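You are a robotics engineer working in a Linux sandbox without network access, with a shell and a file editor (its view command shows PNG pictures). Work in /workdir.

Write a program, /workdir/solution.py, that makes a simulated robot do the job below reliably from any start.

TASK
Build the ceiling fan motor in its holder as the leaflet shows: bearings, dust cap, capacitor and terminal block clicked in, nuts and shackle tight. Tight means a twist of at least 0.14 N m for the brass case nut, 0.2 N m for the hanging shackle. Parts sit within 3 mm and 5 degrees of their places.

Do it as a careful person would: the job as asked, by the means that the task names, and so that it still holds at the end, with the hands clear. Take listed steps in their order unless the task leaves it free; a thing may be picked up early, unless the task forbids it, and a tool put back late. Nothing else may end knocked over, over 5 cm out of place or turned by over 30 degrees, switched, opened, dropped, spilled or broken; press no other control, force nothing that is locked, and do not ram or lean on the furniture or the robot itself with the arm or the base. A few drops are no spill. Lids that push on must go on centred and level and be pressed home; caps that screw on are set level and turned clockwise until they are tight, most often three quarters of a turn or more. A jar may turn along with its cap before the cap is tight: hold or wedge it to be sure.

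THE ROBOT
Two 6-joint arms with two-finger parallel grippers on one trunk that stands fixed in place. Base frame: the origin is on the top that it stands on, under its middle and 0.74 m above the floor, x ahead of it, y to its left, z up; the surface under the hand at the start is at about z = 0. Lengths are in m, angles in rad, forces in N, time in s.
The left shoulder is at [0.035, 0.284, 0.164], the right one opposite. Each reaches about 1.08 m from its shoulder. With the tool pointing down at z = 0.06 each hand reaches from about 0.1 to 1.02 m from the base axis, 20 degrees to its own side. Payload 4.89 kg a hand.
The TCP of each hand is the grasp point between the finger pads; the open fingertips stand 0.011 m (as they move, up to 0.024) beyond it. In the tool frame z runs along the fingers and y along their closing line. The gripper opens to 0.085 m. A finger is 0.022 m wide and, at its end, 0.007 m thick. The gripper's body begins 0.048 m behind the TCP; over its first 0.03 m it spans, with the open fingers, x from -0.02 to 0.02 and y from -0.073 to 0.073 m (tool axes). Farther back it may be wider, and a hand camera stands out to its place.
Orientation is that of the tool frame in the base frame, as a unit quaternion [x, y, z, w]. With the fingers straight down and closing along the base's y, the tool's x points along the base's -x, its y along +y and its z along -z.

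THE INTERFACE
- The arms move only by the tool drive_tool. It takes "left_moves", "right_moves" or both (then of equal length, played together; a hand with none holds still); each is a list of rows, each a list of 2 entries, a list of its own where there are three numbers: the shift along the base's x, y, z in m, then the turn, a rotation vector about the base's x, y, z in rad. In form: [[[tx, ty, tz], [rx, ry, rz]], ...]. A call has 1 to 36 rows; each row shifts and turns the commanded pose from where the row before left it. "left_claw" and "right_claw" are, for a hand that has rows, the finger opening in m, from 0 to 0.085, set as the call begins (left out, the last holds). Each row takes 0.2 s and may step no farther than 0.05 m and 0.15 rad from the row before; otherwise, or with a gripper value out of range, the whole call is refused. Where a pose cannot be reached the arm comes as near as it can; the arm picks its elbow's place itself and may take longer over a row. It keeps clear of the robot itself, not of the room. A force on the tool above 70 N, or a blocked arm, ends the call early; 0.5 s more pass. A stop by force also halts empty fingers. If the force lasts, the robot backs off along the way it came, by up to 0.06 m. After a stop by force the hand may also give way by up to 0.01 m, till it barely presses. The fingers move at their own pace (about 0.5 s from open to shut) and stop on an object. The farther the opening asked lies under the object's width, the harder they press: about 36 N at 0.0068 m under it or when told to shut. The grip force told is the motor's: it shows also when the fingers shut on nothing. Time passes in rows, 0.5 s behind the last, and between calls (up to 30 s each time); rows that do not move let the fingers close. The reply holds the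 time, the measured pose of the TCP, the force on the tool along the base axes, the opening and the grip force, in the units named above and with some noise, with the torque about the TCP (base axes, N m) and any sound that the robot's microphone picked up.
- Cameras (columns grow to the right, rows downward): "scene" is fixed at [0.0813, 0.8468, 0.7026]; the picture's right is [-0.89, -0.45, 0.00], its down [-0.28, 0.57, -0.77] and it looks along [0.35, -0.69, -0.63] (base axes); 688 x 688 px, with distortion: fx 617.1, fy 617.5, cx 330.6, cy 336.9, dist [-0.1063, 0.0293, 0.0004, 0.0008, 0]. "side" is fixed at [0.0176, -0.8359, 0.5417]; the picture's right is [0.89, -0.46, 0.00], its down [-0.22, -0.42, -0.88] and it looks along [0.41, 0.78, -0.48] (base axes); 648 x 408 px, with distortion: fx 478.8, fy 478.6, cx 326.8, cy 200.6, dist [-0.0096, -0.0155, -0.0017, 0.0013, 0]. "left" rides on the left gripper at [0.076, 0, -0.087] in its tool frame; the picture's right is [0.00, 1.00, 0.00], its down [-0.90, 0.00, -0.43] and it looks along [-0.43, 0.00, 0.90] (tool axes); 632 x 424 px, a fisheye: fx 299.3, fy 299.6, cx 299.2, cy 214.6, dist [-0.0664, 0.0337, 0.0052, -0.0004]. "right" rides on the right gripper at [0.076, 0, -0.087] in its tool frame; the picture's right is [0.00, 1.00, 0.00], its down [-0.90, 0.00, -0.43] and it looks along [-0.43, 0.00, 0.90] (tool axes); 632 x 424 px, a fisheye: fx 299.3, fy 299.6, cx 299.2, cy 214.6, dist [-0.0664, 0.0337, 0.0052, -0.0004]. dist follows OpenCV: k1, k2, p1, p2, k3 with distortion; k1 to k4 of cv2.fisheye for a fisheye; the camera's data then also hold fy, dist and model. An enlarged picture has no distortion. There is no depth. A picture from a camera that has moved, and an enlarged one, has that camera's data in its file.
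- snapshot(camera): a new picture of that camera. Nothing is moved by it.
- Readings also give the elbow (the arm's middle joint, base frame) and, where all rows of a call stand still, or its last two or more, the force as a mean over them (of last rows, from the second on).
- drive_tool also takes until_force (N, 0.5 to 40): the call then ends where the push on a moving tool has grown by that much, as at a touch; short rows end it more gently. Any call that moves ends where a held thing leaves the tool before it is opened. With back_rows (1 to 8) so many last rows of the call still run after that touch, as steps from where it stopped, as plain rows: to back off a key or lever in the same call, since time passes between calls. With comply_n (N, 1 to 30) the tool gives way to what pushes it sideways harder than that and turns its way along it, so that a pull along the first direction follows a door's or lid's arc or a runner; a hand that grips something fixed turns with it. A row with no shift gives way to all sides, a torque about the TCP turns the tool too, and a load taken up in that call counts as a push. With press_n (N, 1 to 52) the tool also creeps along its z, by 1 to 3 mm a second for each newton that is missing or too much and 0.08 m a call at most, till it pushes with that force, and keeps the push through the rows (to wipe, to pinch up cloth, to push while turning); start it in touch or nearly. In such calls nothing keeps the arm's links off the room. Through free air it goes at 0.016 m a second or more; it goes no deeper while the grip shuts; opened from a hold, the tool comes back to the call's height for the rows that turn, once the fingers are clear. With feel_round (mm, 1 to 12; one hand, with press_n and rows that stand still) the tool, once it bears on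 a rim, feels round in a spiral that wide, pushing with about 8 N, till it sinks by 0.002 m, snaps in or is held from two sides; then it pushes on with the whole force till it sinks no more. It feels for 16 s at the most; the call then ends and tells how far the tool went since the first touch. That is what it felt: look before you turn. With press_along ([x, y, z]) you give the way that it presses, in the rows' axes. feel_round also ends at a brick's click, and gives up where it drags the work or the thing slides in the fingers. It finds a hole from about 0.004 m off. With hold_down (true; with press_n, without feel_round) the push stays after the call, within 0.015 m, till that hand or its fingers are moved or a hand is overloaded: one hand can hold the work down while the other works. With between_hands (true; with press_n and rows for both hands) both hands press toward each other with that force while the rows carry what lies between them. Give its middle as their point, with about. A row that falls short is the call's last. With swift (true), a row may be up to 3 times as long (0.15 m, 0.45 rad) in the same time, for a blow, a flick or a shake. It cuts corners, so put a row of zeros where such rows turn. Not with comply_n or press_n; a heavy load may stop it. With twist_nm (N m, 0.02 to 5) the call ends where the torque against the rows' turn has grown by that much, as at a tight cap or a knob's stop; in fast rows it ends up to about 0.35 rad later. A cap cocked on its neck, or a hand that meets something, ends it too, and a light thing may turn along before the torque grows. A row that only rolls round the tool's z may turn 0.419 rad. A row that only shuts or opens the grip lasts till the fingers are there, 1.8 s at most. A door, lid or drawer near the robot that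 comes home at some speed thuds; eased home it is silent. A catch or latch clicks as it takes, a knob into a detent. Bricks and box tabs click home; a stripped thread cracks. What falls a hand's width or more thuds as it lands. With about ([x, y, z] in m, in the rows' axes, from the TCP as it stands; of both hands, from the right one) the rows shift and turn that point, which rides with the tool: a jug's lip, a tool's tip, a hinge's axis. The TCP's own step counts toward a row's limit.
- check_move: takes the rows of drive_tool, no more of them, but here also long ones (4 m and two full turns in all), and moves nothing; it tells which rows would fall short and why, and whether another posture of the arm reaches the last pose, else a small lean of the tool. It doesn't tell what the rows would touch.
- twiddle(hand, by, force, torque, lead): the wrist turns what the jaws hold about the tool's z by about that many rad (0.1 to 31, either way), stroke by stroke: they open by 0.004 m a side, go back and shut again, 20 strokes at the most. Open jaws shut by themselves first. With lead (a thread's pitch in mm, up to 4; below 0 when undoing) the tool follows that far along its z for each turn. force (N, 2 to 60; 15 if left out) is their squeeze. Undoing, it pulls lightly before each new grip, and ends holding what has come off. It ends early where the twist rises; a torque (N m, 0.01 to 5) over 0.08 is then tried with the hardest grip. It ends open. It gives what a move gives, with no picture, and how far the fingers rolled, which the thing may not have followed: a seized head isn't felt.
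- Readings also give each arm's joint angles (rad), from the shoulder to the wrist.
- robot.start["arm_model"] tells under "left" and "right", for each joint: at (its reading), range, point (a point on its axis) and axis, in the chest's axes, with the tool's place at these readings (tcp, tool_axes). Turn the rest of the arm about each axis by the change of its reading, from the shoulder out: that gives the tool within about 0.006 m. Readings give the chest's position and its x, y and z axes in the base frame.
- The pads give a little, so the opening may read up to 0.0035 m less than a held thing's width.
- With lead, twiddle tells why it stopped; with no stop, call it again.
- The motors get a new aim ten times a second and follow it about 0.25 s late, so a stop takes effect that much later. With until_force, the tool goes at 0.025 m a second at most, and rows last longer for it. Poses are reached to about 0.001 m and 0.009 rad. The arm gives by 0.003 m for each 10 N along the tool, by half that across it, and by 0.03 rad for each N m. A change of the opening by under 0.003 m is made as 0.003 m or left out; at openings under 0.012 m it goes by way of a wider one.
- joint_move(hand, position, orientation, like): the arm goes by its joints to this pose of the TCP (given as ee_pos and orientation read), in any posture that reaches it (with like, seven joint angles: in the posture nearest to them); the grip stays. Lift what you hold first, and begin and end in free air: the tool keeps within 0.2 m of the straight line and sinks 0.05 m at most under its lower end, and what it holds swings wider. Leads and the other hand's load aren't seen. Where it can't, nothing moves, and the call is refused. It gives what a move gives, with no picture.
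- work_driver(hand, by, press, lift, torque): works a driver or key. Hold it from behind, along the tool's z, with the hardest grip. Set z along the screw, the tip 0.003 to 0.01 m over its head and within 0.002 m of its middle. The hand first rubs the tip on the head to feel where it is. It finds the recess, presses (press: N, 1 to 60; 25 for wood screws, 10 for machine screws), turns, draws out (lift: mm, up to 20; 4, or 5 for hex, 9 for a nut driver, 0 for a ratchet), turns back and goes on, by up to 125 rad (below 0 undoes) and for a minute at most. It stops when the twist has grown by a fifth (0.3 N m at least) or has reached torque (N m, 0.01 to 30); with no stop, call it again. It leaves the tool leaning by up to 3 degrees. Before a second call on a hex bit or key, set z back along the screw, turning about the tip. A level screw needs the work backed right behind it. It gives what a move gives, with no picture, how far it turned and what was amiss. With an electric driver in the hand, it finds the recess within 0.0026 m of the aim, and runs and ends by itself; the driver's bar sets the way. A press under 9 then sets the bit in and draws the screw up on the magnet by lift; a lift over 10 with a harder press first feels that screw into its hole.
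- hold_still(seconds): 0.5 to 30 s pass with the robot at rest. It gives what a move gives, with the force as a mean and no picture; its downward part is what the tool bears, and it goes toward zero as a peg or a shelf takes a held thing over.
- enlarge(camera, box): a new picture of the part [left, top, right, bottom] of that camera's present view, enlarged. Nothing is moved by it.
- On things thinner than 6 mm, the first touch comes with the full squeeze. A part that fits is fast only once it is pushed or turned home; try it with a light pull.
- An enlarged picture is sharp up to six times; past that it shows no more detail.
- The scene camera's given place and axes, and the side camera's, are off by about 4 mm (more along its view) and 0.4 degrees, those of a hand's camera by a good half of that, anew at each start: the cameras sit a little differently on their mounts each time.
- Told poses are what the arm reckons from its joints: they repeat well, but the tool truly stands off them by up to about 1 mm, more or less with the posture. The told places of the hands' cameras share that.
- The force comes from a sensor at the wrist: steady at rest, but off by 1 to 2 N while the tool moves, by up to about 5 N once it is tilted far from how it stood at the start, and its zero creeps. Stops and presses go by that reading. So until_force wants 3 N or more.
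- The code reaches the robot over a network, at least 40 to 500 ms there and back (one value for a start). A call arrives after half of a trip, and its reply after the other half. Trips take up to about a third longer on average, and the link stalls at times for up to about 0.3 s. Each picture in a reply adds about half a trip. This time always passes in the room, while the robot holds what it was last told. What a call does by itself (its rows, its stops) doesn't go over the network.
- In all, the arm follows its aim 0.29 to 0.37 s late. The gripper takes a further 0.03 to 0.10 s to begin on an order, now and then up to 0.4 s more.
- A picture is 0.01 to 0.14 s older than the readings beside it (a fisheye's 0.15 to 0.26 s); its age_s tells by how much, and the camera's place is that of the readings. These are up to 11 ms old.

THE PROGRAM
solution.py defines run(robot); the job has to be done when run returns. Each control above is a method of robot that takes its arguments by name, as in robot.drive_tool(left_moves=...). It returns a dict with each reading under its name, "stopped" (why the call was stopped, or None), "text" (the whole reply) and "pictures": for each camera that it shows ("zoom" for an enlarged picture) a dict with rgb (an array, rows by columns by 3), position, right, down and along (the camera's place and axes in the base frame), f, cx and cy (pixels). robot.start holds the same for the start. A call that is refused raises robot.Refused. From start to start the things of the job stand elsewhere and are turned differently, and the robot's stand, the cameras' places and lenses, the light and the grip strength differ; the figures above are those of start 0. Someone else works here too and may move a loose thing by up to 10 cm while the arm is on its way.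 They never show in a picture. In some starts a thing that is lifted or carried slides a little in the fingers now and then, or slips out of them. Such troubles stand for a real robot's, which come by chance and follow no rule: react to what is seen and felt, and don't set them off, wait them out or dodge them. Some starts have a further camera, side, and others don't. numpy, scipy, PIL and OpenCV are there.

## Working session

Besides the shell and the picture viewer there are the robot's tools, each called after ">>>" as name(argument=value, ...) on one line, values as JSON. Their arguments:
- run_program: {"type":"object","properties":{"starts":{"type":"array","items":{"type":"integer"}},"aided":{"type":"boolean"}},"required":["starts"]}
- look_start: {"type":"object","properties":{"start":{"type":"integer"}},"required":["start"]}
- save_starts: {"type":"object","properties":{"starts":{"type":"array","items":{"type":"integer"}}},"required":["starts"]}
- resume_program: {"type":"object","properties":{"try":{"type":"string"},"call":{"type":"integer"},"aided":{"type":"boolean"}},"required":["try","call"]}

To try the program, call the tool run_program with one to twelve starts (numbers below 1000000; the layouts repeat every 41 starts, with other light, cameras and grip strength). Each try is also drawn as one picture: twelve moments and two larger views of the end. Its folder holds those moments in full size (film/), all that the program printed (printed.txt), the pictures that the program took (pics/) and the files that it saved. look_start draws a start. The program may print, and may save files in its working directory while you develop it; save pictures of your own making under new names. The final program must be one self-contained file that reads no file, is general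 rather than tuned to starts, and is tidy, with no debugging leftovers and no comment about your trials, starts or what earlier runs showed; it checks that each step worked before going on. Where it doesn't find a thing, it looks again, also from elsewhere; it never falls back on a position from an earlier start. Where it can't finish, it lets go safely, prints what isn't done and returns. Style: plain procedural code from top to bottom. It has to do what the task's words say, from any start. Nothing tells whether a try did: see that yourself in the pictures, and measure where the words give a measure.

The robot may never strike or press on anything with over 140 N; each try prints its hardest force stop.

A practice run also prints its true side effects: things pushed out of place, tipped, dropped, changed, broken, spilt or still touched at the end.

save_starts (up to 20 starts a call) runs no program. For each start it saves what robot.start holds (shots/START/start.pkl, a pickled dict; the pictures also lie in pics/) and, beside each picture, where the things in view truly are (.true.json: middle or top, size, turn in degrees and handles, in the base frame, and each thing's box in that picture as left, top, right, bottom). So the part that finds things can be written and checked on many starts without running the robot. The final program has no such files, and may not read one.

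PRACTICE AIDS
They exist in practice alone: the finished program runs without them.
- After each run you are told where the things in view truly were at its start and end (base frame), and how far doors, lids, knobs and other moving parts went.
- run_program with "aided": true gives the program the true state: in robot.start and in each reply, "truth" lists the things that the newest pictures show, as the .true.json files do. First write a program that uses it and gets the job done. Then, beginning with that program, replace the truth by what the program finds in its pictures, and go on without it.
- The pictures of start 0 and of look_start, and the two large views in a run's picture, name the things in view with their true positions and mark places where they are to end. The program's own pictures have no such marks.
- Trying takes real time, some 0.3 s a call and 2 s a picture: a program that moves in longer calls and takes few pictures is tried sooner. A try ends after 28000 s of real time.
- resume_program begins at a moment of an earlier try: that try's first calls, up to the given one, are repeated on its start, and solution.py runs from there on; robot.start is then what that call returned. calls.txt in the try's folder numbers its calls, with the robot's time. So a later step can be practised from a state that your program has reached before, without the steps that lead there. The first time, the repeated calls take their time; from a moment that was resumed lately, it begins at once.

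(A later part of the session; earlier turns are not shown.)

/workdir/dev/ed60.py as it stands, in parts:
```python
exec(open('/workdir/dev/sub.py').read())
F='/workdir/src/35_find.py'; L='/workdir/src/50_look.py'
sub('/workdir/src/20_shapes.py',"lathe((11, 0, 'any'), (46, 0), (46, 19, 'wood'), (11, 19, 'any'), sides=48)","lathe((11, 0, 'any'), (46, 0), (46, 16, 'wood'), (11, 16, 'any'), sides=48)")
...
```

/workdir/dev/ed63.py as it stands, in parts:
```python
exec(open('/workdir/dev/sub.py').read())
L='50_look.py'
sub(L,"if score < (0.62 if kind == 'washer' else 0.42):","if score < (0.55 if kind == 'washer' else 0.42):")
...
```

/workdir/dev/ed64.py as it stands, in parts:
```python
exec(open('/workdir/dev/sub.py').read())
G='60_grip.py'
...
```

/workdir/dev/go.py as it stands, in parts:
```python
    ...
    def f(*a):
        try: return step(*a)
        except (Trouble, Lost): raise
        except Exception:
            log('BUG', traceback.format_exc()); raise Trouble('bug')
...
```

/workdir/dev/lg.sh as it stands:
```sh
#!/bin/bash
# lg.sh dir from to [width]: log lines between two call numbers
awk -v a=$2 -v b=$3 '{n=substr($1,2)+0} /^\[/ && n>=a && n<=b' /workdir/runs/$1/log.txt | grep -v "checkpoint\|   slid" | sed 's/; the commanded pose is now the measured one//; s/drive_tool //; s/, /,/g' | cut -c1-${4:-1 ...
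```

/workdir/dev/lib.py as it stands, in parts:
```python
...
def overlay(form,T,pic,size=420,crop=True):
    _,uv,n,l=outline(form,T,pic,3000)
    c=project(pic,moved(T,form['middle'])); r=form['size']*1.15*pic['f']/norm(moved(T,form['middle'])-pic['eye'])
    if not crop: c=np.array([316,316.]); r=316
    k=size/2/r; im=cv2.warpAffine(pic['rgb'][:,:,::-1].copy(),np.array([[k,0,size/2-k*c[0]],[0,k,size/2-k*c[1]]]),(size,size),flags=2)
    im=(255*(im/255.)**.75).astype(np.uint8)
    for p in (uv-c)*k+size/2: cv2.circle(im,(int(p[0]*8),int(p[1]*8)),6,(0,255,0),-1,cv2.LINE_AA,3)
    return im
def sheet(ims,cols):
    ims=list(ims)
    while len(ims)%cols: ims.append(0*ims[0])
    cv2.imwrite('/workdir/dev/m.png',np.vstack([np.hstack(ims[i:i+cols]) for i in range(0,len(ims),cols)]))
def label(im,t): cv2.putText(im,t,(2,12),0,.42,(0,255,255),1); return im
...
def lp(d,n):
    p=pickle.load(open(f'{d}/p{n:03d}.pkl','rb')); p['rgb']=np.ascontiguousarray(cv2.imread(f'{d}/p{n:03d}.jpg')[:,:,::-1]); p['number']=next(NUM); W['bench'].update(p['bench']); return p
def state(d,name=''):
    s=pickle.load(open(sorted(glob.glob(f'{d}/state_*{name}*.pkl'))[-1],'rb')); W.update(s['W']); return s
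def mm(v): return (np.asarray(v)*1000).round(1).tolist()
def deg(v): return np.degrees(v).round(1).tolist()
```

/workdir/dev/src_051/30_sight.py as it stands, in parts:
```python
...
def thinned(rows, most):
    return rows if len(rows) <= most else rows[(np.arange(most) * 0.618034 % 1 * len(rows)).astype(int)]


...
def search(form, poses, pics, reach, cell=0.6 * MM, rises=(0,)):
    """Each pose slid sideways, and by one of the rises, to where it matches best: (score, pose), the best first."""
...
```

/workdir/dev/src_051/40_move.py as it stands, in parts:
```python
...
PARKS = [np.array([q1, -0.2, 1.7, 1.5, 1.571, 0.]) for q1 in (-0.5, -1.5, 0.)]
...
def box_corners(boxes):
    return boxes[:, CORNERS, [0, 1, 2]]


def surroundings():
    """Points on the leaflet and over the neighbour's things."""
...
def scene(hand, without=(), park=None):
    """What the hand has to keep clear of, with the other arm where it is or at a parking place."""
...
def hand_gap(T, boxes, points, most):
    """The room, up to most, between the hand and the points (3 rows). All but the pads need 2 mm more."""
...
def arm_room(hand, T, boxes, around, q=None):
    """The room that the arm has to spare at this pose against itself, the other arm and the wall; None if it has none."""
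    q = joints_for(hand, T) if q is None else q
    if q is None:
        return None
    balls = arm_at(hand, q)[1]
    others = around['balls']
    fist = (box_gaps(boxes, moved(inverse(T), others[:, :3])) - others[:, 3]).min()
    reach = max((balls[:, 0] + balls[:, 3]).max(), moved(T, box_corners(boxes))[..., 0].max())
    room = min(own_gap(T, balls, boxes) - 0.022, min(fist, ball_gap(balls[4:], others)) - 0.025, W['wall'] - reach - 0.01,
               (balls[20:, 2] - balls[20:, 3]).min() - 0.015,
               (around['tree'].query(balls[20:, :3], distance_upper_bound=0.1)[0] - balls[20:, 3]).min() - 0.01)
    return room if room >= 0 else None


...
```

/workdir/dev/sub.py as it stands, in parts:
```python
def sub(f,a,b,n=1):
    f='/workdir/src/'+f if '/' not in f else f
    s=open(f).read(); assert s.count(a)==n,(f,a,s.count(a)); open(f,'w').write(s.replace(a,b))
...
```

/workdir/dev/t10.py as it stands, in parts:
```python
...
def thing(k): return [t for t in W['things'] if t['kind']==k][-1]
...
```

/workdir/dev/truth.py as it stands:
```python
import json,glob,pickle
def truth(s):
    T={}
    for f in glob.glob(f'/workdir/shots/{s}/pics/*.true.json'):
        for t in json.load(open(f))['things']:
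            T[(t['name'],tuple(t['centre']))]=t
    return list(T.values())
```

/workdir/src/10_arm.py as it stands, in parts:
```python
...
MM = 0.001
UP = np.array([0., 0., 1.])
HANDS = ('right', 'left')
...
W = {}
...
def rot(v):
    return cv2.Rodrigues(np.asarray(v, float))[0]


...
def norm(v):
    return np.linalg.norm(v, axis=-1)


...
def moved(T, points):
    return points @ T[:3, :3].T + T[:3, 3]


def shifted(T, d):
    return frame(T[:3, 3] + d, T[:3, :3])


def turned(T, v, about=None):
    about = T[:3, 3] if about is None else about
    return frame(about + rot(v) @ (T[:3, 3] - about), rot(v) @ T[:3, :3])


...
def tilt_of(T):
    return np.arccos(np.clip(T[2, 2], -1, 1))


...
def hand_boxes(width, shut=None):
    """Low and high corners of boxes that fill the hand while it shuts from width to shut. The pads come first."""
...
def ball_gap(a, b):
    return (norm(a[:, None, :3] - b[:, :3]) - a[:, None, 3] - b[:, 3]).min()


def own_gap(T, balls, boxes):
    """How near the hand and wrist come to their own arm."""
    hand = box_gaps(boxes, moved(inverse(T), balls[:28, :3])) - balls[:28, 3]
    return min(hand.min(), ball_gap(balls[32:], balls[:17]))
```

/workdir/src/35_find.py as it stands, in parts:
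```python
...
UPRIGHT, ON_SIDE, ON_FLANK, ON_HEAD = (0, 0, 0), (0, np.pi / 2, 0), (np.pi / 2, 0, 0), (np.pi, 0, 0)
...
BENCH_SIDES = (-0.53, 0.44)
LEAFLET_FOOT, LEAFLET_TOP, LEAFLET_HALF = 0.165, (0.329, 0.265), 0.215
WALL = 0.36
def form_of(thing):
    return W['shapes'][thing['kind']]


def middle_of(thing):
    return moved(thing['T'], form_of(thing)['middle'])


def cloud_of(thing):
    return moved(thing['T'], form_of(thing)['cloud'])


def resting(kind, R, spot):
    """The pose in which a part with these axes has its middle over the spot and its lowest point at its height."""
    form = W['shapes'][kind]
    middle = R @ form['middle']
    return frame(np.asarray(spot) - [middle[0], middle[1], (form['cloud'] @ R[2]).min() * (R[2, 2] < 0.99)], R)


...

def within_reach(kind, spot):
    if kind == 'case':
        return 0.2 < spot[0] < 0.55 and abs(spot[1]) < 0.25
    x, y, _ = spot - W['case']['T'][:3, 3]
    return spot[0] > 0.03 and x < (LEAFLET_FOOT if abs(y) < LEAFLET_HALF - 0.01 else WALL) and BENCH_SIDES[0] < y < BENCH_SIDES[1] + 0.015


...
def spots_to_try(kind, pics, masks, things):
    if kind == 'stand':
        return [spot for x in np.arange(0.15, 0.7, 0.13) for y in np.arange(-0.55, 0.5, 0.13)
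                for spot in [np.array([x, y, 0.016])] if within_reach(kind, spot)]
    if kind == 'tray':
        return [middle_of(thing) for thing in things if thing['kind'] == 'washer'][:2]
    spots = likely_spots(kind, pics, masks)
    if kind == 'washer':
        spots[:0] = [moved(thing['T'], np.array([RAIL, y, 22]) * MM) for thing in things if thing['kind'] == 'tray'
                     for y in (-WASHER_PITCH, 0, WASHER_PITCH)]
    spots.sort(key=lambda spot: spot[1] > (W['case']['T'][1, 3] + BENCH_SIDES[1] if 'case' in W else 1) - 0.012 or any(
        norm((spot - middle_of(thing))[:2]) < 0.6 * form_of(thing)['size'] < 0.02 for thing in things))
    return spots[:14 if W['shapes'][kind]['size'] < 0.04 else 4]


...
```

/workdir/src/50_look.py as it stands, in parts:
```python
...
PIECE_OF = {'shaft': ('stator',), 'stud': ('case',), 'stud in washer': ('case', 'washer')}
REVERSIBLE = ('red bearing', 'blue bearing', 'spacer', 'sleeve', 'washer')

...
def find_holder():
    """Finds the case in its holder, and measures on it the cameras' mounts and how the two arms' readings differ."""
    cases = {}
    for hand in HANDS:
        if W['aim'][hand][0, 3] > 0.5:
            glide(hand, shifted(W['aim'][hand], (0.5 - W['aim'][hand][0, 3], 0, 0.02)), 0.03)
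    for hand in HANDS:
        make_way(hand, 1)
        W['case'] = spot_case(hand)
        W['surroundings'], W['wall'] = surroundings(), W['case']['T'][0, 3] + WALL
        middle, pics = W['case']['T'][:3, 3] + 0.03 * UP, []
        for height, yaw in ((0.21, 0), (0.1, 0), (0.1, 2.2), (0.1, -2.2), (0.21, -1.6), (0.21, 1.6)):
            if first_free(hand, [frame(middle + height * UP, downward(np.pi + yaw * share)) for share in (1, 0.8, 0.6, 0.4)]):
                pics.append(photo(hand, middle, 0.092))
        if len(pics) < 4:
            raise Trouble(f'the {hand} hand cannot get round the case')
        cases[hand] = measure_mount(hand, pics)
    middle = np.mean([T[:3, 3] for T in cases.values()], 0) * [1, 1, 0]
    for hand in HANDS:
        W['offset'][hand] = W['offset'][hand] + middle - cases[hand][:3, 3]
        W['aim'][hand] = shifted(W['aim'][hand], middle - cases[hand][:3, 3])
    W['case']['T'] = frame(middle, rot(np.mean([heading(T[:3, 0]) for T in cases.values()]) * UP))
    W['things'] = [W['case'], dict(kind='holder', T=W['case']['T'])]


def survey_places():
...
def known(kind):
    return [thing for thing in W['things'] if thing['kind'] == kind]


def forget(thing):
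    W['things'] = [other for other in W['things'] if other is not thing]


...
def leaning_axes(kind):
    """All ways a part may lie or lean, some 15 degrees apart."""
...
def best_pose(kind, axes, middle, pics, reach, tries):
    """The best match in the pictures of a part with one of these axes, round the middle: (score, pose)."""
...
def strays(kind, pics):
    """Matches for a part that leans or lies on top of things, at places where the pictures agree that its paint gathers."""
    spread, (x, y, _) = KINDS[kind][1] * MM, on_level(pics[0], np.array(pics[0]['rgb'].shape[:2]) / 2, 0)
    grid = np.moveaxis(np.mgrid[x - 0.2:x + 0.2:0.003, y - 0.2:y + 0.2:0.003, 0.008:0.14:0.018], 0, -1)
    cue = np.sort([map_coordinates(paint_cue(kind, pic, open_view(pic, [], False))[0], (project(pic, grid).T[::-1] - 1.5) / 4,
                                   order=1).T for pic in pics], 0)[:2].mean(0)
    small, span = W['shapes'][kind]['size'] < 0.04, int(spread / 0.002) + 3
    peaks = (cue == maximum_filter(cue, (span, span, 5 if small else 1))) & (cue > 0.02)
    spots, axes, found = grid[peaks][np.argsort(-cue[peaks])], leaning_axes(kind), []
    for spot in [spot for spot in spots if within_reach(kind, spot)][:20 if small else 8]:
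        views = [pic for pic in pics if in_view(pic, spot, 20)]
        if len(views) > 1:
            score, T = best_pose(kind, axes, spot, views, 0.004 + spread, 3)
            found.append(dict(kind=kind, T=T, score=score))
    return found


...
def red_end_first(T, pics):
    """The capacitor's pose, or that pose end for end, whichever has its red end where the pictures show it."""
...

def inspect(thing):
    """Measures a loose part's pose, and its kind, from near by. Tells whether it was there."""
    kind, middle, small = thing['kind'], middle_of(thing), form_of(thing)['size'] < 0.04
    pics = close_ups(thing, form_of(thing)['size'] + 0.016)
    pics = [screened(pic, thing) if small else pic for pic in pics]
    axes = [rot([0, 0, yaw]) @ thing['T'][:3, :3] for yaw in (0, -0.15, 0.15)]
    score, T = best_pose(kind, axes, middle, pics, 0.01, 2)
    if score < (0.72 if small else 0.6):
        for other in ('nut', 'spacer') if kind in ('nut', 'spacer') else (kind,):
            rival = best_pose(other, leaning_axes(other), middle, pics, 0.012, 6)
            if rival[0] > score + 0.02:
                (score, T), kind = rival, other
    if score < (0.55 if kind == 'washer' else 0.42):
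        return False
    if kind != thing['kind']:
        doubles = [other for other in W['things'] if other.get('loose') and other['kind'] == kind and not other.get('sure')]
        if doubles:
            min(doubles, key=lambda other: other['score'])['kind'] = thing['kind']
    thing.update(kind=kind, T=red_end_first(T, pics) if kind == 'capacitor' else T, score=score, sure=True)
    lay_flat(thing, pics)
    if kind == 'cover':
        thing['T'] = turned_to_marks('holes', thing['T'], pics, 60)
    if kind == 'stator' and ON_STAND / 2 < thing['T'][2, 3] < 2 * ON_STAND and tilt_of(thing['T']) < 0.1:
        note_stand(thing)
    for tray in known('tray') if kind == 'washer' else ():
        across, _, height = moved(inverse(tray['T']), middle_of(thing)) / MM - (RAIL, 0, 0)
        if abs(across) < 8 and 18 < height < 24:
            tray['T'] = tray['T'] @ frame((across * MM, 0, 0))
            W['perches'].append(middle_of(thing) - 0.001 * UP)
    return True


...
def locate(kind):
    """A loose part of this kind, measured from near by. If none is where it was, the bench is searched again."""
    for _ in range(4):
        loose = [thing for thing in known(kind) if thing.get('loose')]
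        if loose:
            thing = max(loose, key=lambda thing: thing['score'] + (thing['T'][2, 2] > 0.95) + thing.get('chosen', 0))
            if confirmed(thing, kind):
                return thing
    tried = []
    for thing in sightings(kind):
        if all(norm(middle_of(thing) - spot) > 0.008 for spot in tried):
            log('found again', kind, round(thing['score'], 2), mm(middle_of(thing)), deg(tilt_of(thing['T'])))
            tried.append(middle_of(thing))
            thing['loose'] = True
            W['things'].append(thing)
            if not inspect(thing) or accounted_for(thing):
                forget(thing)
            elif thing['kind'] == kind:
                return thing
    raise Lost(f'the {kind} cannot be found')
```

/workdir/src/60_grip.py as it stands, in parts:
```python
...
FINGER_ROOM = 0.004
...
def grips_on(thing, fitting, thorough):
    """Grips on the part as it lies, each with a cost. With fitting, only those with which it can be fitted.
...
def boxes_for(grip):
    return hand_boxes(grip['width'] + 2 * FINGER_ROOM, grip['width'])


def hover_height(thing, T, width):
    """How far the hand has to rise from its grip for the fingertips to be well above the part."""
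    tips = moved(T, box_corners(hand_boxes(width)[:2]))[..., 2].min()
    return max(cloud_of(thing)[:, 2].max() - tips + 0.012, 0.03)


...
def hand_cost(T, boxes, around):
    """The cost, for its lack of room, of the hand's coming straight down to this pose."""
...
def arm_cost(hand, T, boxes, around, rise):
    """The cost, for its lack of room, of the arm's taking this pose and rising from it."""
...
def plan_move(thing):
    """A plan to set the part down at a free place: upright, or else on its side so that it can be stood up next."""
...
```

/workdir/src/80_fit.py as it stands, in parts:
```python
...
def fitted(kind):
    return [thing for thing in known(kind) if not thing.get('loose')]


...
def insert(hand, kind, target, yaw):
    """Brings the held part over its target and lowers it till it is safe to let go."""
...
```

```bash
cd /workdir; dev/lg.sh 052_start46 1120 1190 | cut -c1-200 | head -40; echo; dev/lg.sh 052_start54 915 960 | cut -c1-200 | head -30; echo ====44;  dev/lg.sh 052_start44 700 790 | cut -c1-200 | head -50
```

```text
[1121 2811s] in hand p306 0.57 (0.6,77,[0.2,0.3,0.2],[-0.0,-0.0,0.1]) (0.59,78,[0.2,0.3,0.8],[-0.0,1.7,0.3])
[1123 2817s] set down 1.5
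[1129 2827s] inspect shackle -> shackle p307 0.63 [619.9,-484.7,27.4] moved 0.3 tilt 0.0 
[1129 2827s] located shackle 307 0.63 [619.9,-484.7,27.4] 0.0
[1129 2827s] plan ['right',0,0] 1.02 120.0
[1133 2838s] sight shaft p309 0.82 [0.1,0.2,0.4] [0.3,-0.2,0.0]
[1135 2844s] hover shackle p311 [0.59 0.6 ] here [0.3,0.4,-0.0] [-0.0,-0.1,0.1] best [0.3,0.4,-0.0]
[1137 2850s] gripped [0.3,0.2,0.4] width 24.1 26.6 42.4 [-0.3  0.7  1.6]
[1140 2857s] in hand p312 0.05 (0.05,-24,[0.0,-0.1,0.0],[0.0,-0.0,-0.0]) (0.34,23,[2.7,-1.3,5.6],[-0.9,-3.1,-1.1])
[1140 2857s] TROUBLE the shackle has slid in the fingers
[1142 2862s] in hand p313 0.1 (0.12,-13,[0.2,-0.5,0.1],[-0.0,-0.0,-0.0]) (0.42,38,[0.2,0.9,10.2],[0.2,-2.6,-0.4])
[1145 2868s] set down 11.3
[1151 2879s] inspect shackle -> shackle p314 0.61 [623.2,-485.5,27.4] moved 3.2 tilt 0.0 
[1151 2879s] located shackle 314 0.61 [623.2,-485.5,27.4] 0.0
[1151 2879s] plan ['right',0,0] 2.02 120.0
[1155 2890s] sight shaft p316 0.81 [0.3,-0.4,-1.0] [0.1,-0.0,0.1]
[1157 2896s] hover shackle p318 [0.64 0.64] here [0.3,0.1,-0.0] [-0.0,-0.1,0.0] best [0.3,0.1,-0.0]
[1160 2903s] gripped [-0.6,-0.4,-0.6] width 24.1 26.6 43.0 [0.  0.8 1. ]
[1163 2910s] in hand p319 0.34 (0.33,20,[0.1,-0.3,0.1],[-0.0,-0.0,0.0]) (0.44,37,[0.8,-0.3,-0.2],[0.7,2.8,0.1])
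[1163 2910s] TROUBLE the shackle has slid in the fingers
[1165 2916s] in hand p320 0.36 (0.31,17,[-0.3,0.1,-0.2],[-0.1,-0.0,0.0]) (0.56,50,[-0.9,0.3,3.0],[-0.0,5.1,-0.0])
[1168 2925s] set down -0.9
[1174 2936s] inspect shackle -> shackle p321 0.62 [623.2,-484.8,27.4] moved 0.6 tilt 0.0 
[1174 2936s] located shackle 321 0.62 [623.2,-484.8,27.4] 0.0
[1174 2936s] plan ['right',0,0] 3.02 120.0
[1178 2946s] sight shaft p323 0.73 [0.1,0.5,0.4] [0.4,-0.2,0.2]
[1180 2952s] hover shackle p325 [0.62 0.63] here [-0.0,-0.1,-0.0] [-0.0,-0.1,-0.1] best [-0.0,-0.1,-0.0]
[1183 2959s] gripped [-0.2,-0.6,-0.5] width 23.7 26.6 42.9 [1.2 0.7 0.9]
[1186 2966s] in hand p326 0.36 (0.45,40,[-0.5,0.1,-0.3],[0.1,0.0,-0.1]) (0.47,41,[-0.7,0.2,0.0],[0.5,0.2,-0.1])
[1188 2972s] slid to 168.5 [ 2.3  0.3 -0.2]

[915 2262s] set down 0.4
[921 2272s] inspect shackle -> shackle p219 0.59 [590.2,-334.5,27.4] moved 0.5 tilt 0.0 
[921 2272s] located shackle 219 0.59 [590.2,-334.5,27.4] 0.0
[921 2272s] plan ['right',0,0] 1.01 120.0
[925 2283s] sight shaft p221 0.79 [-0.4,-0.5,0.4] [0.0,-0.1,0.0]
[927 2289s] hover shackle p223 [0.71 0.71] here [-0.0,-0.0,0.0] [0.0,0.0,0.1] best [-0.0,-0.0,0.0]
[929 2295s] gripped [-0.1,0.2,0.2] width 23.5 26.6 33.9 [-1.1 -1.7 -0.3]
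[932 2302s] in hand p224 0.15 (0.25,7,[0.4,-0.0,0.3],[-0.0,0.0,-0.0]) (0.35,21,[-0.7,0.3,3.1],[-0.6,0.6,0.7])
[932 2302s] TROUBLE the shackle has slid in the fingers
[934 2307s] in hand p225 0.29 (0.32,20,[0.2,-0.0,0.2],[-0.0,0.0,-0.0]) (0.45,38,[-0.6,0.3,2.9],[-0.3,2.0,0.2])
[937 2316s] set down -0.2
[943 2328s] inspect shackle -> shackle p226 0.62 [589.7,-327.6,27.4] moved 7.0 tilt 0.0 
[943 2328s] located shackle 226 0.62 [589.7,-327.6,27.4] 0.0
[943 2328s] plan ['right',0,0] 2.01 120.0
[947 2339s] sight shaft p228 0.8 [-0.1,0.2,-0.5] [0.0,0.1,0.3]
[949 2346s] hover shackle p230 [0.69 0.69] here [-0.0,-0.2,0.0] [-0.0,-0.0,-0.2] best [-0.0,-0.2,0.0]
[951 2351s] gripped [0.1,0.3,-0.1] width 24.0 26.6 34.1 [-0.9 -0.3  0.2]
[954 2358s] in hand p231 0.42 (0.45,39,[-0.1,-0.6,-0.1],[0.0,-0.0,-0.1]) (0.44,39,[-0.3,-0.6,0.4],[0.0,0.1,-0.4])
[956 2364s] slid to 168.3 [ 0.2 -1.1 -3. ]
[958 2367s] window 2.9000000000000012 2.700000000000001
[959 2369s] stroke 0.5 23.5 [-0.5 -1.   0.7]
[960 2372s] stroke 2.7 27.1 [ 0.1 -1.7  0. ]
====44
[700 1728s] inspect dust cap -> dust cap p145 0.86 [215.9,-59.2,6.0] moved 0.2 tilt 0.0 true-est [0.1,-0.8,0.0]
[700 1728s] located dust cap 145 0.86 [215.9,-59.2,6.0] 0.0
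[700 1728s] plan ['right',0,40] 1.56 -75.0
[704 1735s] sight shaft p147 0.71 [0.1,0.1,-0.3] [-0.1,0.0,-0.0]
[706 1741s] hover dust cap p149 [0.85 0.85] here [0.1,-0.2,-0.4] [0.0,0.0,-0.2] best [0.1,-0.2,-0.4]
[708 1746s] gripped [0.5,0.3,-0.5] width 49.1 50.0 26.7 [-1.  -2.5  0.7]
[712 1755s] DROPPED ('dust cap',0) at 15 of 18 [337.2,-18.6,223.4] case [363.7,-19.5]
[712 1755s] TROUBLE the right hand stopped on its way: a held thing left the tool
[717 1771s] found near dust cap 0.86 [221.1,-27.4,5.8]
[721 1776s] inspect dust cap -> dust cap p151 0.76 [221.8,-27.2,6.0] moved 0.7 tilt 0.0 true-est [-0.8,-0.8,0.0]
[721 1776s] located dust cap 151 0.76 [221.8,-27.2,6.0] 0.0
[721 1776s] plan ['right',1,40] 1.87 -75.0
[725 1782s] sight shaft p153 0.69 [0.1,0.0,-1.6] [-0.1,-0.1,-0.0]
[727 1789s] hover dust cap p155 [0.72 0.77] here [-0.4,0.1,0.0] [0.0,0.0,0.0] best [-1.1,0.4,-0.2]
[729 1794s] gripped [0.0,0.1,-0.1] width 49.1 50.0 26.7 [-0.7 -1.6  1. ]
[732 1801s] in hand p156 0.77 (0.77,76,[-0.2,-0.2,-0.1],[-0.0,0.0,-0.0]) (0.82,80,[-2.0,0.1,2.4],[0.1,-2.0,0.0])
[734 1812s] slid to 85.3 [-1.  -1.4  1.8]
[735 1814s] slid to 85.3 [-1.1 -1.5  2. ]
[736 1820s]    {'press_n': 8,'feel_round': 3,'press_along': [0,0,-1]} -> ['the right tool went since the first touch: [-0.0009,0.0,-0.0009]','stopped in row 4 (right hand): it sank and bears
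[736 1820s] felt [-0.8,0.2,-0.9]
[736 1820s] TROUBLE the dust cap does not go in
[740 1833s] in hand p157 0.65 (0.66,62,[-0.2,-0.2,-0.2],[-0.0,0.0,-0.0]) (0.66,58,[-2.1,-0.0,2.1],[0.0,1.0,0.0])
[742 1839s] set down -1.0
[748 1849s] inspect dust cap -> dust cap p158 0.71 [221.4,-26.4,6.0] moved 0.7 tilt 0.0 
[748 1849s] located dust cap 158 0.71 [221.4,-26.4,6.0] 0.0
[748 1849s] plan ['right',1,40] 1.54 -165.0
[752 1857s] sight shaft p160 0.67 [-0.5,0.8,-0.1] [-0.1,-0.0,0.0]
[755 1869s] hover dust cap p162 [0.74 0.78] here [-0.1,-0.1,-0.0] [-0.0,-0.0,-0.1] best [0.2,-0.5,-0.1]
[757 1874s] gripped [0.4,-0.4,-0.2] width 49.7 50.0 26.9 [ 2.5 -0.1  1.4]
[761 1886s] in hand p163 0.79 (0.76,73,[-0.1,0.3,-0.1],[0.0,0.0,0.0]) (0.84,84,[-1.7,-0.3,2.8],[-0.0,3.2,0.0])
[763 1897s] slid to 85.2 [-1.8 -2.2  1.1]
[764 1898s] slid to 85.2 [-0.9 -2.2  1.7]
[765 1916s]    {'press_n': 8,'feel_round': 3,'press_along': [0,0,-1]} -> ['the right tool went since the first touch: [-0.0012,0.0006,-0.0033]'] [366.0,-15.9,106.5] F [-4.0,-6.8,10.8] M [-0.
[765 1916s] felt [-1.3,0.6,-3.5]
[766 1917s] slid to 81.5 [-0.5 -4.9  1. ]
[767 1919s] press pose [np.float32(-2.0),np.float32(-2.0),np.float32(-2.0),np.float32(-2.0),np.float32(-2.0),np.float32(-2.0),np.float32(-2.0),np.float32(-2.0),np.float32(-2.0)] 45.8 1.5
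[771 1928s] press touch 1.7
[772 1930s]    {'press_n': 18,'press_along': [0,0,-1]} -> [] [370.3,-11.2,114.4] F [-4.4,-4.2,16.5] M [0.05,-0.08,-0.02] w 0.026
[773 1933s]    {'press_n': 32,'press_along': [0,0,-1]} -> [] [370.3,-11.1,114.2] F [-3.8,-4.5,31.7] M [-0.04,-0.02,0.0] w 0.026
[774 1935s]    {'press_n': 32,'press_along': [0,0,-1]} -> [] [370.3,-11.0,114.2] F [-3.5,-4.6,31.8] M [-0.01,0.0,-0.03] w 0.0256
[774 1935s] pressed [0.1,1.5,1.2]
[777 1940s] height after press 1.6 False
[777 1940s] press pose [np.float32(-2.0),np.float32(-2.0),np.float32(-2.0),np.float32(-2.0),np.float32(-2.0),np.float32(-2.0),np.float32(-2.0),np.float32(-2.0),np.float32(-2.0)] 45.8 1.5
[781 1947s] press touch 2.1
[782 1950s]    {'press_n': 20,'press_along': [0,0,-1]} -> [] [369.6,-13.5,114.6] F [-4.7,-4.5,20.2] M [0.09,-0.2,-0.05] w 0.026
[783 1952s]    {'press_n': 34,'press_along': [0,0,-1]} -> [] [369.8,-13.3,114.3] F [-3.9,-4.8,32.8] M [-0.05,-0.14,0.0] w 0.026
[784 1954s]    {'press_n': 45,'press_along': [0,0,-1]} -> [] [369.8,-13.3,114.2] F [-2.6,-5.3,44.7] M [-0.06,-0.09,-0.03] w 0.026
[784 1954s] pressed [-0.4,-0.8,1.2]
[787 1959s] height after press 1.7 False
[787 1959s] TROUBLE the dust cap does not click in
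```

```bash
cd /workdir; cp -r src dev/src_052; cat > dev/p70.py <<'E'
exec(open('/workdir/dev/sub.py').read())
sub('40_move.py','''    reach = max((balls[:, 0] + balls[:, 3]).max(), moved(T, box_corners(boxes))[..., 0].max())
    room = min(own_gap(T, balls, boxes) - 0.022, min(fist, ball_gap(balls[4:], others)) - 0.025, W['wall'] - reach - 0.01,
''','''    ahead = moved(T, box_corners(boxes))[..., 0]
    reach = max((balls[:, 0] + balls[:, 3]).max() + 0.01, ahead[4:].max() + 0.006, ahead[:4].max())
    room = min(own_gap(T, balls, boxes) - 0.022, min(fist, ball_gap(balls[4:], others)) - 0.025, W['wall'] - reach,
''')
sub('50_look.py','''    W['things'] = [W['case'], dict(kind='holder', T=W['case']['T'])]
''','''    W['things'] = [W['case'], dict(kind='holder', T=W['case']['T'])]
    W['surroundings'], W['wall'] = surroundings(), middle[0] + WALL
''')
sub('35_find.py','''def within_reach(kind, spot):
    if kind == 'case':
        return 0.2 < spot[0] < 0.55 and abs(spot[1]) < 0.25
    x, y, _ = spot - W['case']['T'][:3, 3]
    return spot[0] > 0.03 and x < (LEAFLET_FOOT if abs(y) < LEAFLET_HALF - 0.01 else WALL) and BENCH_SIDES[0] < y < BENCH_SIDES[1] + 0.015
''','''def past_tape(spot):
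    """How far the spot lies on the neighbour's side of the tape."""
    return spot[1] - W['case']['T'][1, 3] - BENCH_SIDES[1]


def within_reach(kind, spot, past=0.015):
    if kind == 'case':
        return 0.2 < spot[0] < 0.55 and abs(spot[1]) < 0.25
    x, y, _ = spot - W['case']['T'][:3, 3]
    return spot[0] > 0.03 and x < (LEAFLET_FOOT if abs(y) < LEAFLET_HALF - 0.01 else WALL) and y > BENCH_SIDES[0] and past_tape(spot) < past
''')
sub('35_find.py','''    spots.sort(key=lambda spot: spot[1] > (W['case']['T'][1, 3] + BENCH_SIDES[1] if 'case' in W else 1) - 0.012 or any(''',
'''    spots.sort(key=lambda spot: kind != 'case' and past_tape(spot) > -0.012 or any(''')
sub('50_look.py','''np.mgrid[x - 0.2:x + 0.2:0.003, y - 0.2:y + 0.2:0.003,''','''np.mgrid[x - 0.24:x + 0.24:0.003, y - 0.26:y + 0.26:0.003,''')
sub('50_look.py','''if within_reach(kind, spot)][:20 if small else 8]:''','''if within_reach(kind, spot, 0.15)][:24 if small else 8]:''')
sub('50_look.py','''    score, T = best_pose(kind, axes, middle, pics, 0.01, 2)
    if score < (0.72 if small else 0.6):
        for other in ('nut', 'spacer') if kind in ('nut', 'spacer') else (kind,):
            rival = best_pose(other, leaning_axes(other), middle, pics, 0.012, 6)
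            if rival[0] > score + 0.02:
                (score, T), kind = rival, other
    if score < (0.55 if kind == 'washer' else 0.42):
        return False
    if kind != thing['kind']:
        doubles = [other for other in W['things'] if other.get('loose') and other['kind'] == kind and not other.get('sure')]
        if doubles:
            min(doubles, key=lambda other: other['score'])['kind'] = thing['kind']
    thing.update(kind=kind, T=red_end_first(T, pics) if kind == 'capacitor' else T, score=score, sure=True)
''','''    score, T = best_pose(kind, axes, middle, pics, 0.01, 2)
    if score < (0.72 if small else 0.6):
        for other in BRASS if kind in BRASS and not fitted('spacer') else (kind,):
            rival = best_pose(other, leaning_axes(other), middle, pics, 0.012, 6)
            if rival[0] > score + 0.02:
                (score, T), kind = rival, other
    if kind == 'dust cap':
        score, T = max((score, T), best_pose(kind, [T[:3, :3] @ rot(ON_HEAD)], middle, pics, 0.01, 2), key=lambda item: item[0])
    found = dict(kind=kind, T=red_end_first(T, pics) if kind == 'capacitor' else T, score=score, sure=True)
    foreign = past_tape(middle_of(found)) > 0.015
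    if score < (0.65 if foreign else 0.55 if kind == 'washer' else 0.42) or cloud_of(found)[:, 2].min() < -0.005:
        return False
    if kind in BRASS:
        sort_brass(thing, found)
    if foreign:
        W['surroundings'] = W['surroundings'][norm((W['surroundings'] - middle_of(found))[:, :2]) > 0.09]
    thing.update(found)
''')
sub('50_look.py','''def inspect(thing):''','''def sort_brass(thing, found):
    """Nuts and the spacer look alike from afar. Puts right what is noted of the others, now that this one is found."""
    others = [other for other in W['things'] if other.get('loose') and other['kind'] in BRASS and other is not thing]
    twins = [other for other in others if norm(middle_of(other) - middle_of(found)) < 0.008]
    doubles = [other for other in others if other['kind'] == found['kind'] != thing['kind'] and not other.get('sure')]
    for twin in twins:
        forget(twin)
    if doubles and not twins:
        min(doubles, key=lambda other: other['score'])['kind'] = thing['kind']


def inspect(thing):''')
sub('50_look.py','''REVERSIBLE = (''','''BRASS = ('nut', 'spacer')
REVERSIBLE = (''')
sub('50_look.py','''    for _ in range(4):
        loose = [thing for thing in known(kind) if thing.get('loose')]
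''','''    for thing in known('spacer') if kind == 'nut' else ():
        thing['kind'] = 'nut' if thing['loose'] else 'spacer'
    for _ in range(4):
        loose = [thing for thing in known(kind) if thing.get('loose')]
''')
E
cat dev/sub.py; python3 dev/p70.py; cat > dev/t71.py <<'E'
exec(open('/workdir/dev/lib.py').read())
def log(*a): pass
import glob,re
# flip test for the dust cap on all logged inspections
for d in sorted(glob.glob('/workdir/runs/05[12]_start*')):
    for l in open(d+'/log.txt'):
        m=re.search(r'inspect dust cap -> dust cap p(\d+) ([\d.]+) \[([-\d., ]+)\]',l)
        if m:
            n=int(m[1]); pics=[lp(d,n),lp(d,n+1)]; mid=np.array(eval(m[3]))*MM
            print(d[-11:],n,m[2],[round(best_pose('dust cap',[R],mid,pics,0.01,2)[0],2) for R in (np.eye(3),rot(ON_HEAD))],flush=True)
E
python3 dev/t71.py
```

```text
def sub(f,a,b,n=1):
    f='/workdir/src/'+f if '/' not in f else f
    s=open(f).read(); assert s.count(a)==n,(f,a,s.count(a)); open(f,'w').write(s.replace(a,b))
def between(f,a,b,new):
    f='/workdir/src/'+f if '/' not in f else f
    s=open(f).read(); i=s.index(a); j=s.index(b,i) if b else len(s); open(f,'w').write(s[:i]+new+s[j:])
052_start41 143 0.86 [0.86, 0.3]
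052_start43 215 0.87 [0.87, 0.35]
052_start44 145 0.86 [0.87, 0.27]
052_start44 151 0.76 [0.75, 0.72]
052_start44 158 0.71 [0.71, 0.63]
052_start45 140 0.87 [0.87, 0.28]
052_start46 163 0.87 [0.86, 0.27]
052_start47 155 0.84 [0.84, 0.42]
052_start48 145 0.87 [0.87, 0.35]
052_start48 151 0.78 [0.65, 0.53]
052_start48 159 0.8 [0.69, 0.65]
052_start48 163 0.61 [0.16, 0.05]
052_start49 168 0.87 [0.74, 0.26]
052_start49 174 0.9 [0.89, 0.41]
052_start50 158 0.87 [0.87, 0.39]
052_start54 154 0.88 [0.88, 0.32]
052_start55 126 0.84 [0.84, 0.31]
052_start55 166 0.83 [0.82, 0.27]
052_start59 139 0.84 [0.86, 0.27]
```

```bash
cd /workdir; cat > dev/t72.py <<'E'
exec(open('/workdir/dev/lib.py').read())
ims=[]
for d,n,mid in (('052_start44',145,[215.9,-59.2,6]),('052_start44',151,[221.8,-27.2,6]),('052_start44',158,[221.4,-26.4,6])):
    d='/workdir/runs/'+d
    pics=[lp(d,n),lp(d,n+1)]
    for R in (np.eye(3),rot(ON_HEAD)):
        s,T=best_pose('dust cap',[R],np.array(mid)*MM,pics,0.01,2)
        for p in pics: ims.append(label(overlay(SH['dust cap'],T,p,380),f'{n} {s:.2f} z{T[2,3]*1000:.1f} up{T[2,2]:.2f}'))
sheet(ims,4)
E
python3 dev/t72.py; grep -n "dust" runs/052_start48/log.txt | grep -v checkp | cut -c1-170 | head -30
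```

```text
1:[52 132s] things [('case', 0.77, [364.6, -19.7, 37.2]), ('holder', 0, [364.6, -19.7, 19.5]), ('cover', 0.83, [438.8, 179.9, 18.3]), ('canopy', 0.8, [175.6, 73.7, 35.3])
368:[697 1759s] inspect dust cap -> dust cap p145 0.87 [150.7, -293.1, 6.0] moved 0.2 tilt 0.0 true-est [0.3, -0.9, 0.0]
369:[697 1759s] located dust cap 145 0.87 [150.7, -293.1, 6.0] 0.0
372:[703 1771s] hover dust cap p149 [0.89 0.89] here [-0.0, -0.0, -0.4] [-0.0, -0.0, 0.2] best [-0.0, -0.0, -0.4]
374:[709 1785s] DROPPED ('dust cap', 0) at 11 of 15 [335.1, -83.6, 211.4] case [364.9, -18.8]
376:[714 1800s] found near dust cap 0.74 [312.9, -131.3, 6.1]
378:[718 1806s] inspect dust cap -> dust cap p151 0.78 [312.8, -129.8, 11.9] moved 6.0 tilt 163.0 true-est [0.2, -0.2, 1.1]
379:[718 1806s] located dust cap 151 0.78 [312.8, -129.8, 11.9] 163.0
387:[741 1864s] inspect dust cap -> dust cap p159 0.8 [312.6, -129.7, 11.6] moved 0.4 tilt 163.4 true-est [0.4, -0.3, 1.4]
388:[741 1864s] located dust cap 159 0.8 [312.6, -129.7, 11.6] 163.4
389:[741 1864s] move dust cap ['right', 1, -140] 5.81 [314.8, -182.0, 25.0]
390:[743 1873s] hover dust cap p161 [0.81 0.81] here [0.5, -0.1, -0.0] [0.1, -0.0, -0.2] best [0.5, -0.1, -0.0]
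394:[756 1904s] inspect dust cap -> dust cap p163 0.61 [320.3, -181.8, 25.0] moved 3.2 tilt 90.0 true-est [0.7, -0.2, -1.0]
395:[756 1904s] located dust cap 163 0.61 [320.3, -181.8, 25.0] 90.0
398:[762 1920s] hover dust cap p167 [0.45 0.45] here [0.4, 0.1, -0.6] [0.2, 0.3, -0.7] best [0.6, -0.1, -0.5]
410:[786 1979s] sight dust cap p169 0.87 [0.1, -0.1, -1.5] [-0.3, 0.2, 0.2]
```

View /workdir/dev/m.png

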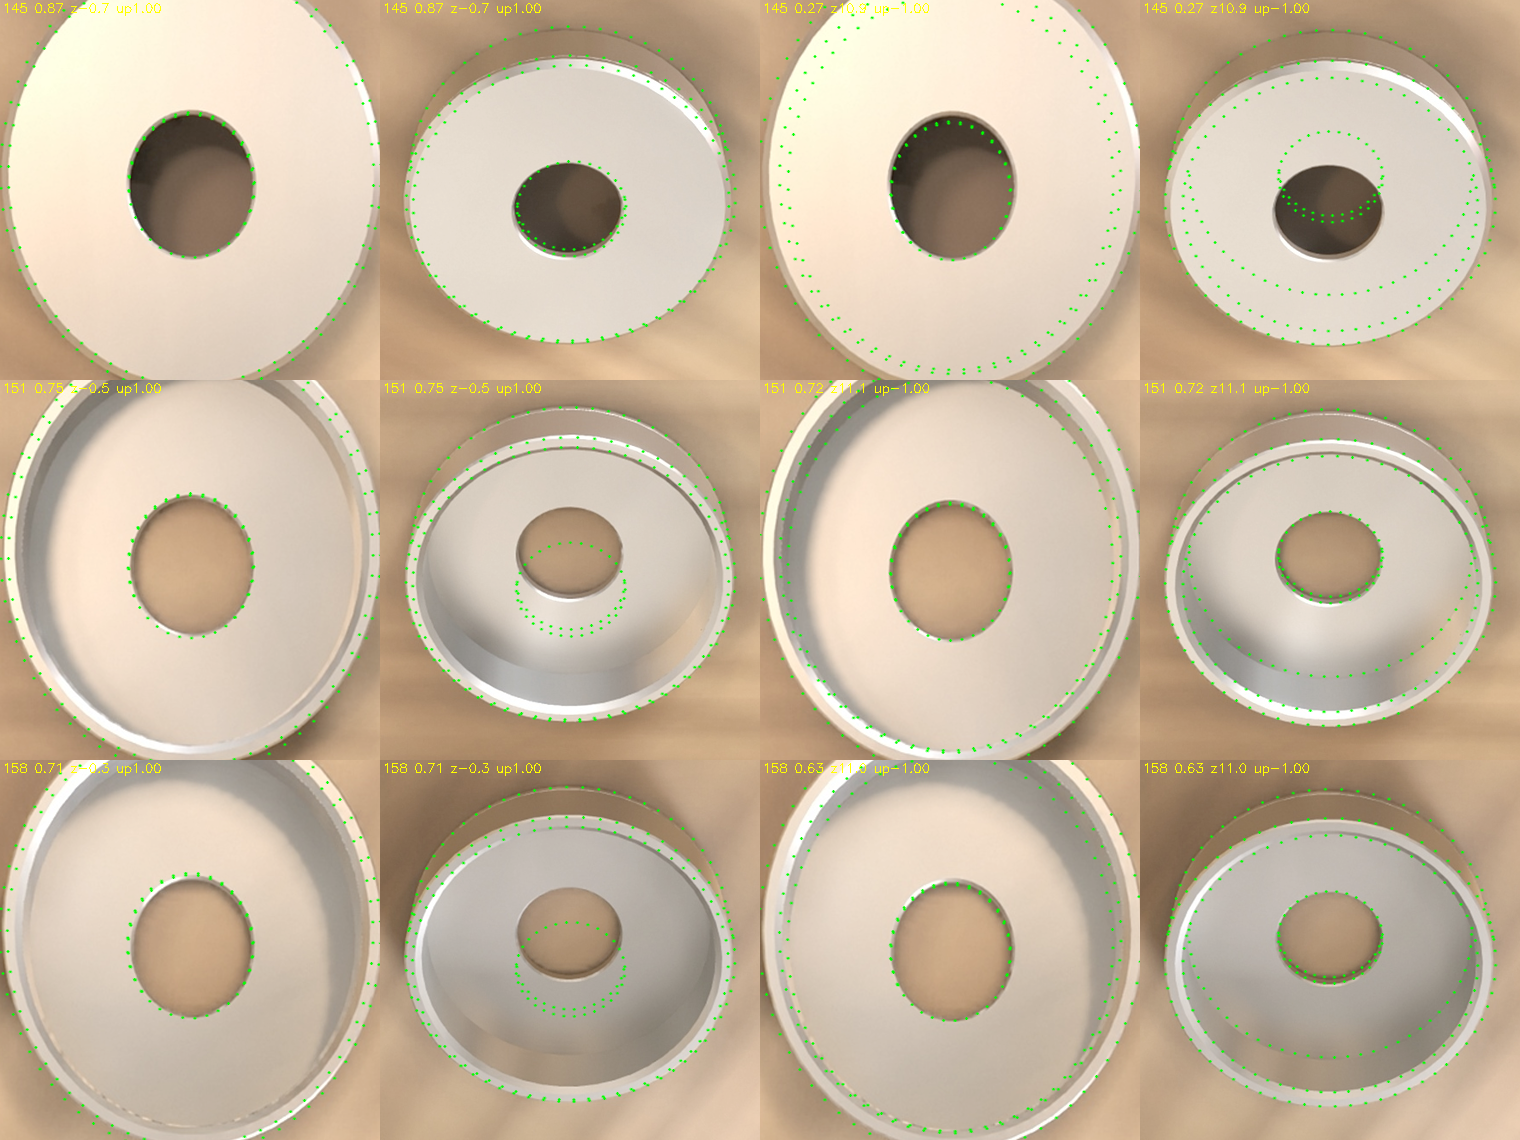

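```bash
cd /workdir; cat > dev/p71.py <<'E'
exec(open('/workdir/dev/sub.py').read())
sub('50_look.py','''        score, T = max((score, T), best_pose(kind, [T[:3, :3] @ rot(ON_HEAD)], middle, pics, 0.01, 2), key=lambda item: item[0])
''','''        turned_over = best_pose(kind, [T[:3, :3] @ rot(ON_HEAD)], middle, pics, 0.01, 2)
        score, T = max((score, T), turned_over, key=lambda item: item[0] - 0.12 * item[1][2, 2])
''')
E
python3 dev/p71.py; cat > dev/t70.py <<'E'
exec(open('/workdir/dev/lib.py').read())
def log(*a): print(*a)
s=state('/workdir/runs/052_start47','0565')
W['reading']={h+'_joint angles':np.insert(PARKS[0],2,0) for h in HANDS}
W['wall']=W['case']['T'][0,3]+WALL
nut=[t for t in known('nut') if t.get('loose')][0]
T0=nut['T']
for dx in (0,0.01,0.02):
  for yaw in (0,1.57,3.14):
    nut['T']=shifted(turned(T0,yaw*UP,moved(T0,form_of(nut)['middle'])),(dx,0,0))
    t=time.time(); p=plan_move(nut); print(dx,yaw,round(W['wall']-cloud_of(nut)[:,0].max(),3),p and (p['hand'],p['lean'],round(p['cost'],2),mm(p['goal'][:3,3])),round(time.time()-t,1))
d='/workdir/runs/052_start46'
s=state(d,'0946')
W['things']=[t for t in W['things'] if t['kind']!='capacitor']
for ns in ((205,206,207),(208,209,210)):
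    pics=[lp(d,n) for n in ns]
    t=time.time(); f=sorted(strays('capacitor',pics),key=lambda t:-t['score']); print(time.time()-t)
    for x in f[:5]: print(round(x['score'],2),mm(middle_of(x)),deg(tilt_of(x['T'])))
cap=f[0]; cap['loose']=True; W['things'].append(cap)
W['reading']={h+'_joint angles':np.insert(PARKS[0],2,0) for h in HANDS}
W['wall']=W['case']['T'][0,3]+WALL; print(W['wall'],W['case']['T'][:3,3])
W['surroundings'] = W['surroundings'][norm((W['surroundings'] - middle_of(cap))[:, :2]) > 0.09]
p=plan_move(cap); print(p and (p['hand'],p['lean'],round(p['cost'],2),mm(p['goal'][:3,3])))
E
python3 dev/t70.py
```

```text
0 0 0.02 ('right', -130, np.float64(4.81), [508.0, -442.9, 9.8]) 0.8
0 1.57 0.023 ('right', -40, np.float64(4.33), [587.1, -492.0, 9.7]) 0.7
0 3.14 0.021 ('right', 60, np.float64(1.42), [575.0, -485.0, 0.0]) 0.6
0.01 0 0.01 None 1.9
0.01 1.57 0.013 ('right', -40, np.float64(5.68), [587.1, -492.0, 9.7]) 0.7
0.01 3.14 0.011 ('right', 60, np.float64(1.45), [575.0, -485.0, 0.0]) 0.6
0.02 0 0.0 None 1.8
0.02 1.57 0.003 ('right', -30, np.float64(6.42), [587.1, -492.0, 9.7]) 1.9
0.02 3.14 0.001 ('right', 50, np.float64(2.51), [575.0, -485.0, 0.0]) 0.8
11.60014009475708
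0.31 [372.2, 359.3, 15.1] 77.3
0.28 [624.5, 310.5, 147.4] 132.9
0.28 [401.2, 316.5, -10.8] 77.3
0.27 [366.8, 336.2, 2.1] 108.6
0.27 [445.2, -48.0, 6.0] 104.3
10.386143207550049
0.81 [710.9, 398.9, 14.3] 89.1
0.37 [669.2, 345.5, 154.9] 116.4
0.3 [427.4, 337.0, -0.1] 108.9
0.29 [551.9, 338.4, -2.1] 115.5
0.27 [673.9, 286.3, 147.8] 115.7
0.7253505778829077 [ 3.65350578e-01 -1.20957900e-01  7.92142860e-09]
None
```

```bash
cd /workdir; cat > dev/t73.py <<'E'
exec(open('/workdir/dev/lib.py').read())
def log(*a): print(*a)
d='/workdir/runs/052_start46'
s=state(d,'0946')
W['things']=[t for t in W['things'] if t['kind']!='capacitor']
W['reading']={h+'_joint angles':np.insert(PARKS[0],2,0) for h in HANDS}
W['wall']=W['case']['T'][0,3]+WALL
R=rot([0,0,np.pi/2])@rot(ON_SIDE)
cap=dict(kind='capacitor',loose=True,T=resting('capacitor',R,(0.7109,0.3989,0))); W['things'].append(cap)
W['surroundings'] = W['surroundings'][norm((W['surroundings'] - middle_of(cap))[:, :2]) > 0.09]
own=np.float32(thinned(form_of(cap)['cloud'], 1500).T)
for thorough in (False,True):
  gs=grips_on(cap,False,thorough); around=scene('left',[cap],0)
  for g in gs:
    T=g['T']@g['G']; b=boxes_for(g)
    if g['width']>0.03 and T[0,2]>0.2:
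        h=hand_cost(T,b,around); a=arm_cost('left',T,b,around,hover_height(cap,T,g['width']))
        ah=moved(T, box_corners(b))[..., 0]
        if not thorough or a<9: print(g['lean'],mm(g['width']),np.round(T[:3,2],2),round(h,2),round(a,2),mm(W['wall']-ah[:4].max()),mm(W['wall']-ah[4:].max()), mm(hand_gap(g['G'],hand_boxes(g['width'] + 2 * FINGER_ROOM, g['width'] + 0.003),own,0.002)))
p=plan_move(cap); print(p and (p['hand'],p['lean'],round(p['cost'],2),mm(p['goal'][:3,3])))
E
python3 dev/t73.py | head -60
```

```text
20 42.0 [ 0.34  0.   -0.94] 0.15 inf 1.4 -48.5 1.5
20 42.0 [ 0.34  0.   -0.94] 0.15 inf -5.2 -55.1 1.5
30 42.0 [ 0.5   0.   -0.87] 0.25 inf -0.5 -27.8 1.5
30 42.0 [ 0.5   0.   -0.87] 0.15 inf -4.7 -31.9 1.5
40 42.0 [ 0.64  0.   -0.77] inf inf -2.4 -6.2 1.5
40 42.0 [ 0.64  0.   -0.77] inf inf -3.5 -7.3 1.5
50 42.0 [ 0.77 -0.   -0.64] inf inf -1.9 17.8 1.5
50 42.0 [ 0.77 -0.   -0.64] inf inf -0.4 19.3 1.5
60 42.0 [ 0.87 -0.   -0.5 ] inf inf 0.3 28.9 1.5
60 42.0 [ 0.87 -0.   -0.5 ] inf inf 1.3 29.9 1.5
-60 42.0 [ 0.87 -0.   -0.5 ] inf inf 0.3 28.9 1.5
-60 42.0 [ 0.87 -0.   -0.5 ] inf inf 1.3 29.9 1.5
-50 42.0 [ 0.77 -0.   -0.64] inf inf -1.9 22.8 1.5
-50 42.0 [ 0.77 -0.   -0.64] inf inf -0.4 24.3 1.5
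-40 42.0 [ 0.64  0.   -0.77] inf inf -2.4 17.7 1.5
-40 42.0 [ 0.64  0.   -0.77] inf inf -3.5 16.5 1.5
-30 42.0 [ 0.5   0.   -0.87] inf inf -0.5 10.0 1.5
-30 42.0 [ 0.5   0.   -0.87] 0.77 inf -4.7 5.8 1.5
-20 42.0 [ 0.34  0.   -0.94] 0.15 inf 1.4 -7.7 1.5
-20 42.0 [ 0.34  0.   -0.94] 0.15 inf -5.2 -14.4 1.5
-40 42.0 [ 0.64  0.   -0.77] inf 0.09 9.3 29.4 1.5
-30 42.0 [ 0.5   0.   -0.87] inf 0.19 7.6 18.1 1.5
-30 42.0 [ 0.5   0.   -0.87] inf 0.03 11.0 21.4 1.5
None
```

```bash
cd /workdir; sed -i 's/> 0.09\]/> 0.13]/' dev/t73.py; python3 dev/t73.py | tail -8
```

```text
-30 42.0 [ 0.5   0.   -0.87] inf inf -0.5 10.0 1.5
-30 42.0 [ 0.5   0.   -0.87] 0.77 inf -4.7 5.8 1.5
-20 42.0 [ 0.34  0.   -0.94] 0.15 inf 1.4 -7.7 1.5
-20 42.0 [ 0.34  0.   -0.94] 0.15 inf -5.2 -14.4 1.5
-40 42.0 [ 0.64  0.   -0.77] inf 0.09 9.3 29.4 1.5
-30 42.0 [ 0.5   0.   -0.87] inf 0.19 7.6 18.1 1.5
-30 42.0 [ 0.5   0.   -0.87] inf 0.03 11.0 21.4 1.5
None
```

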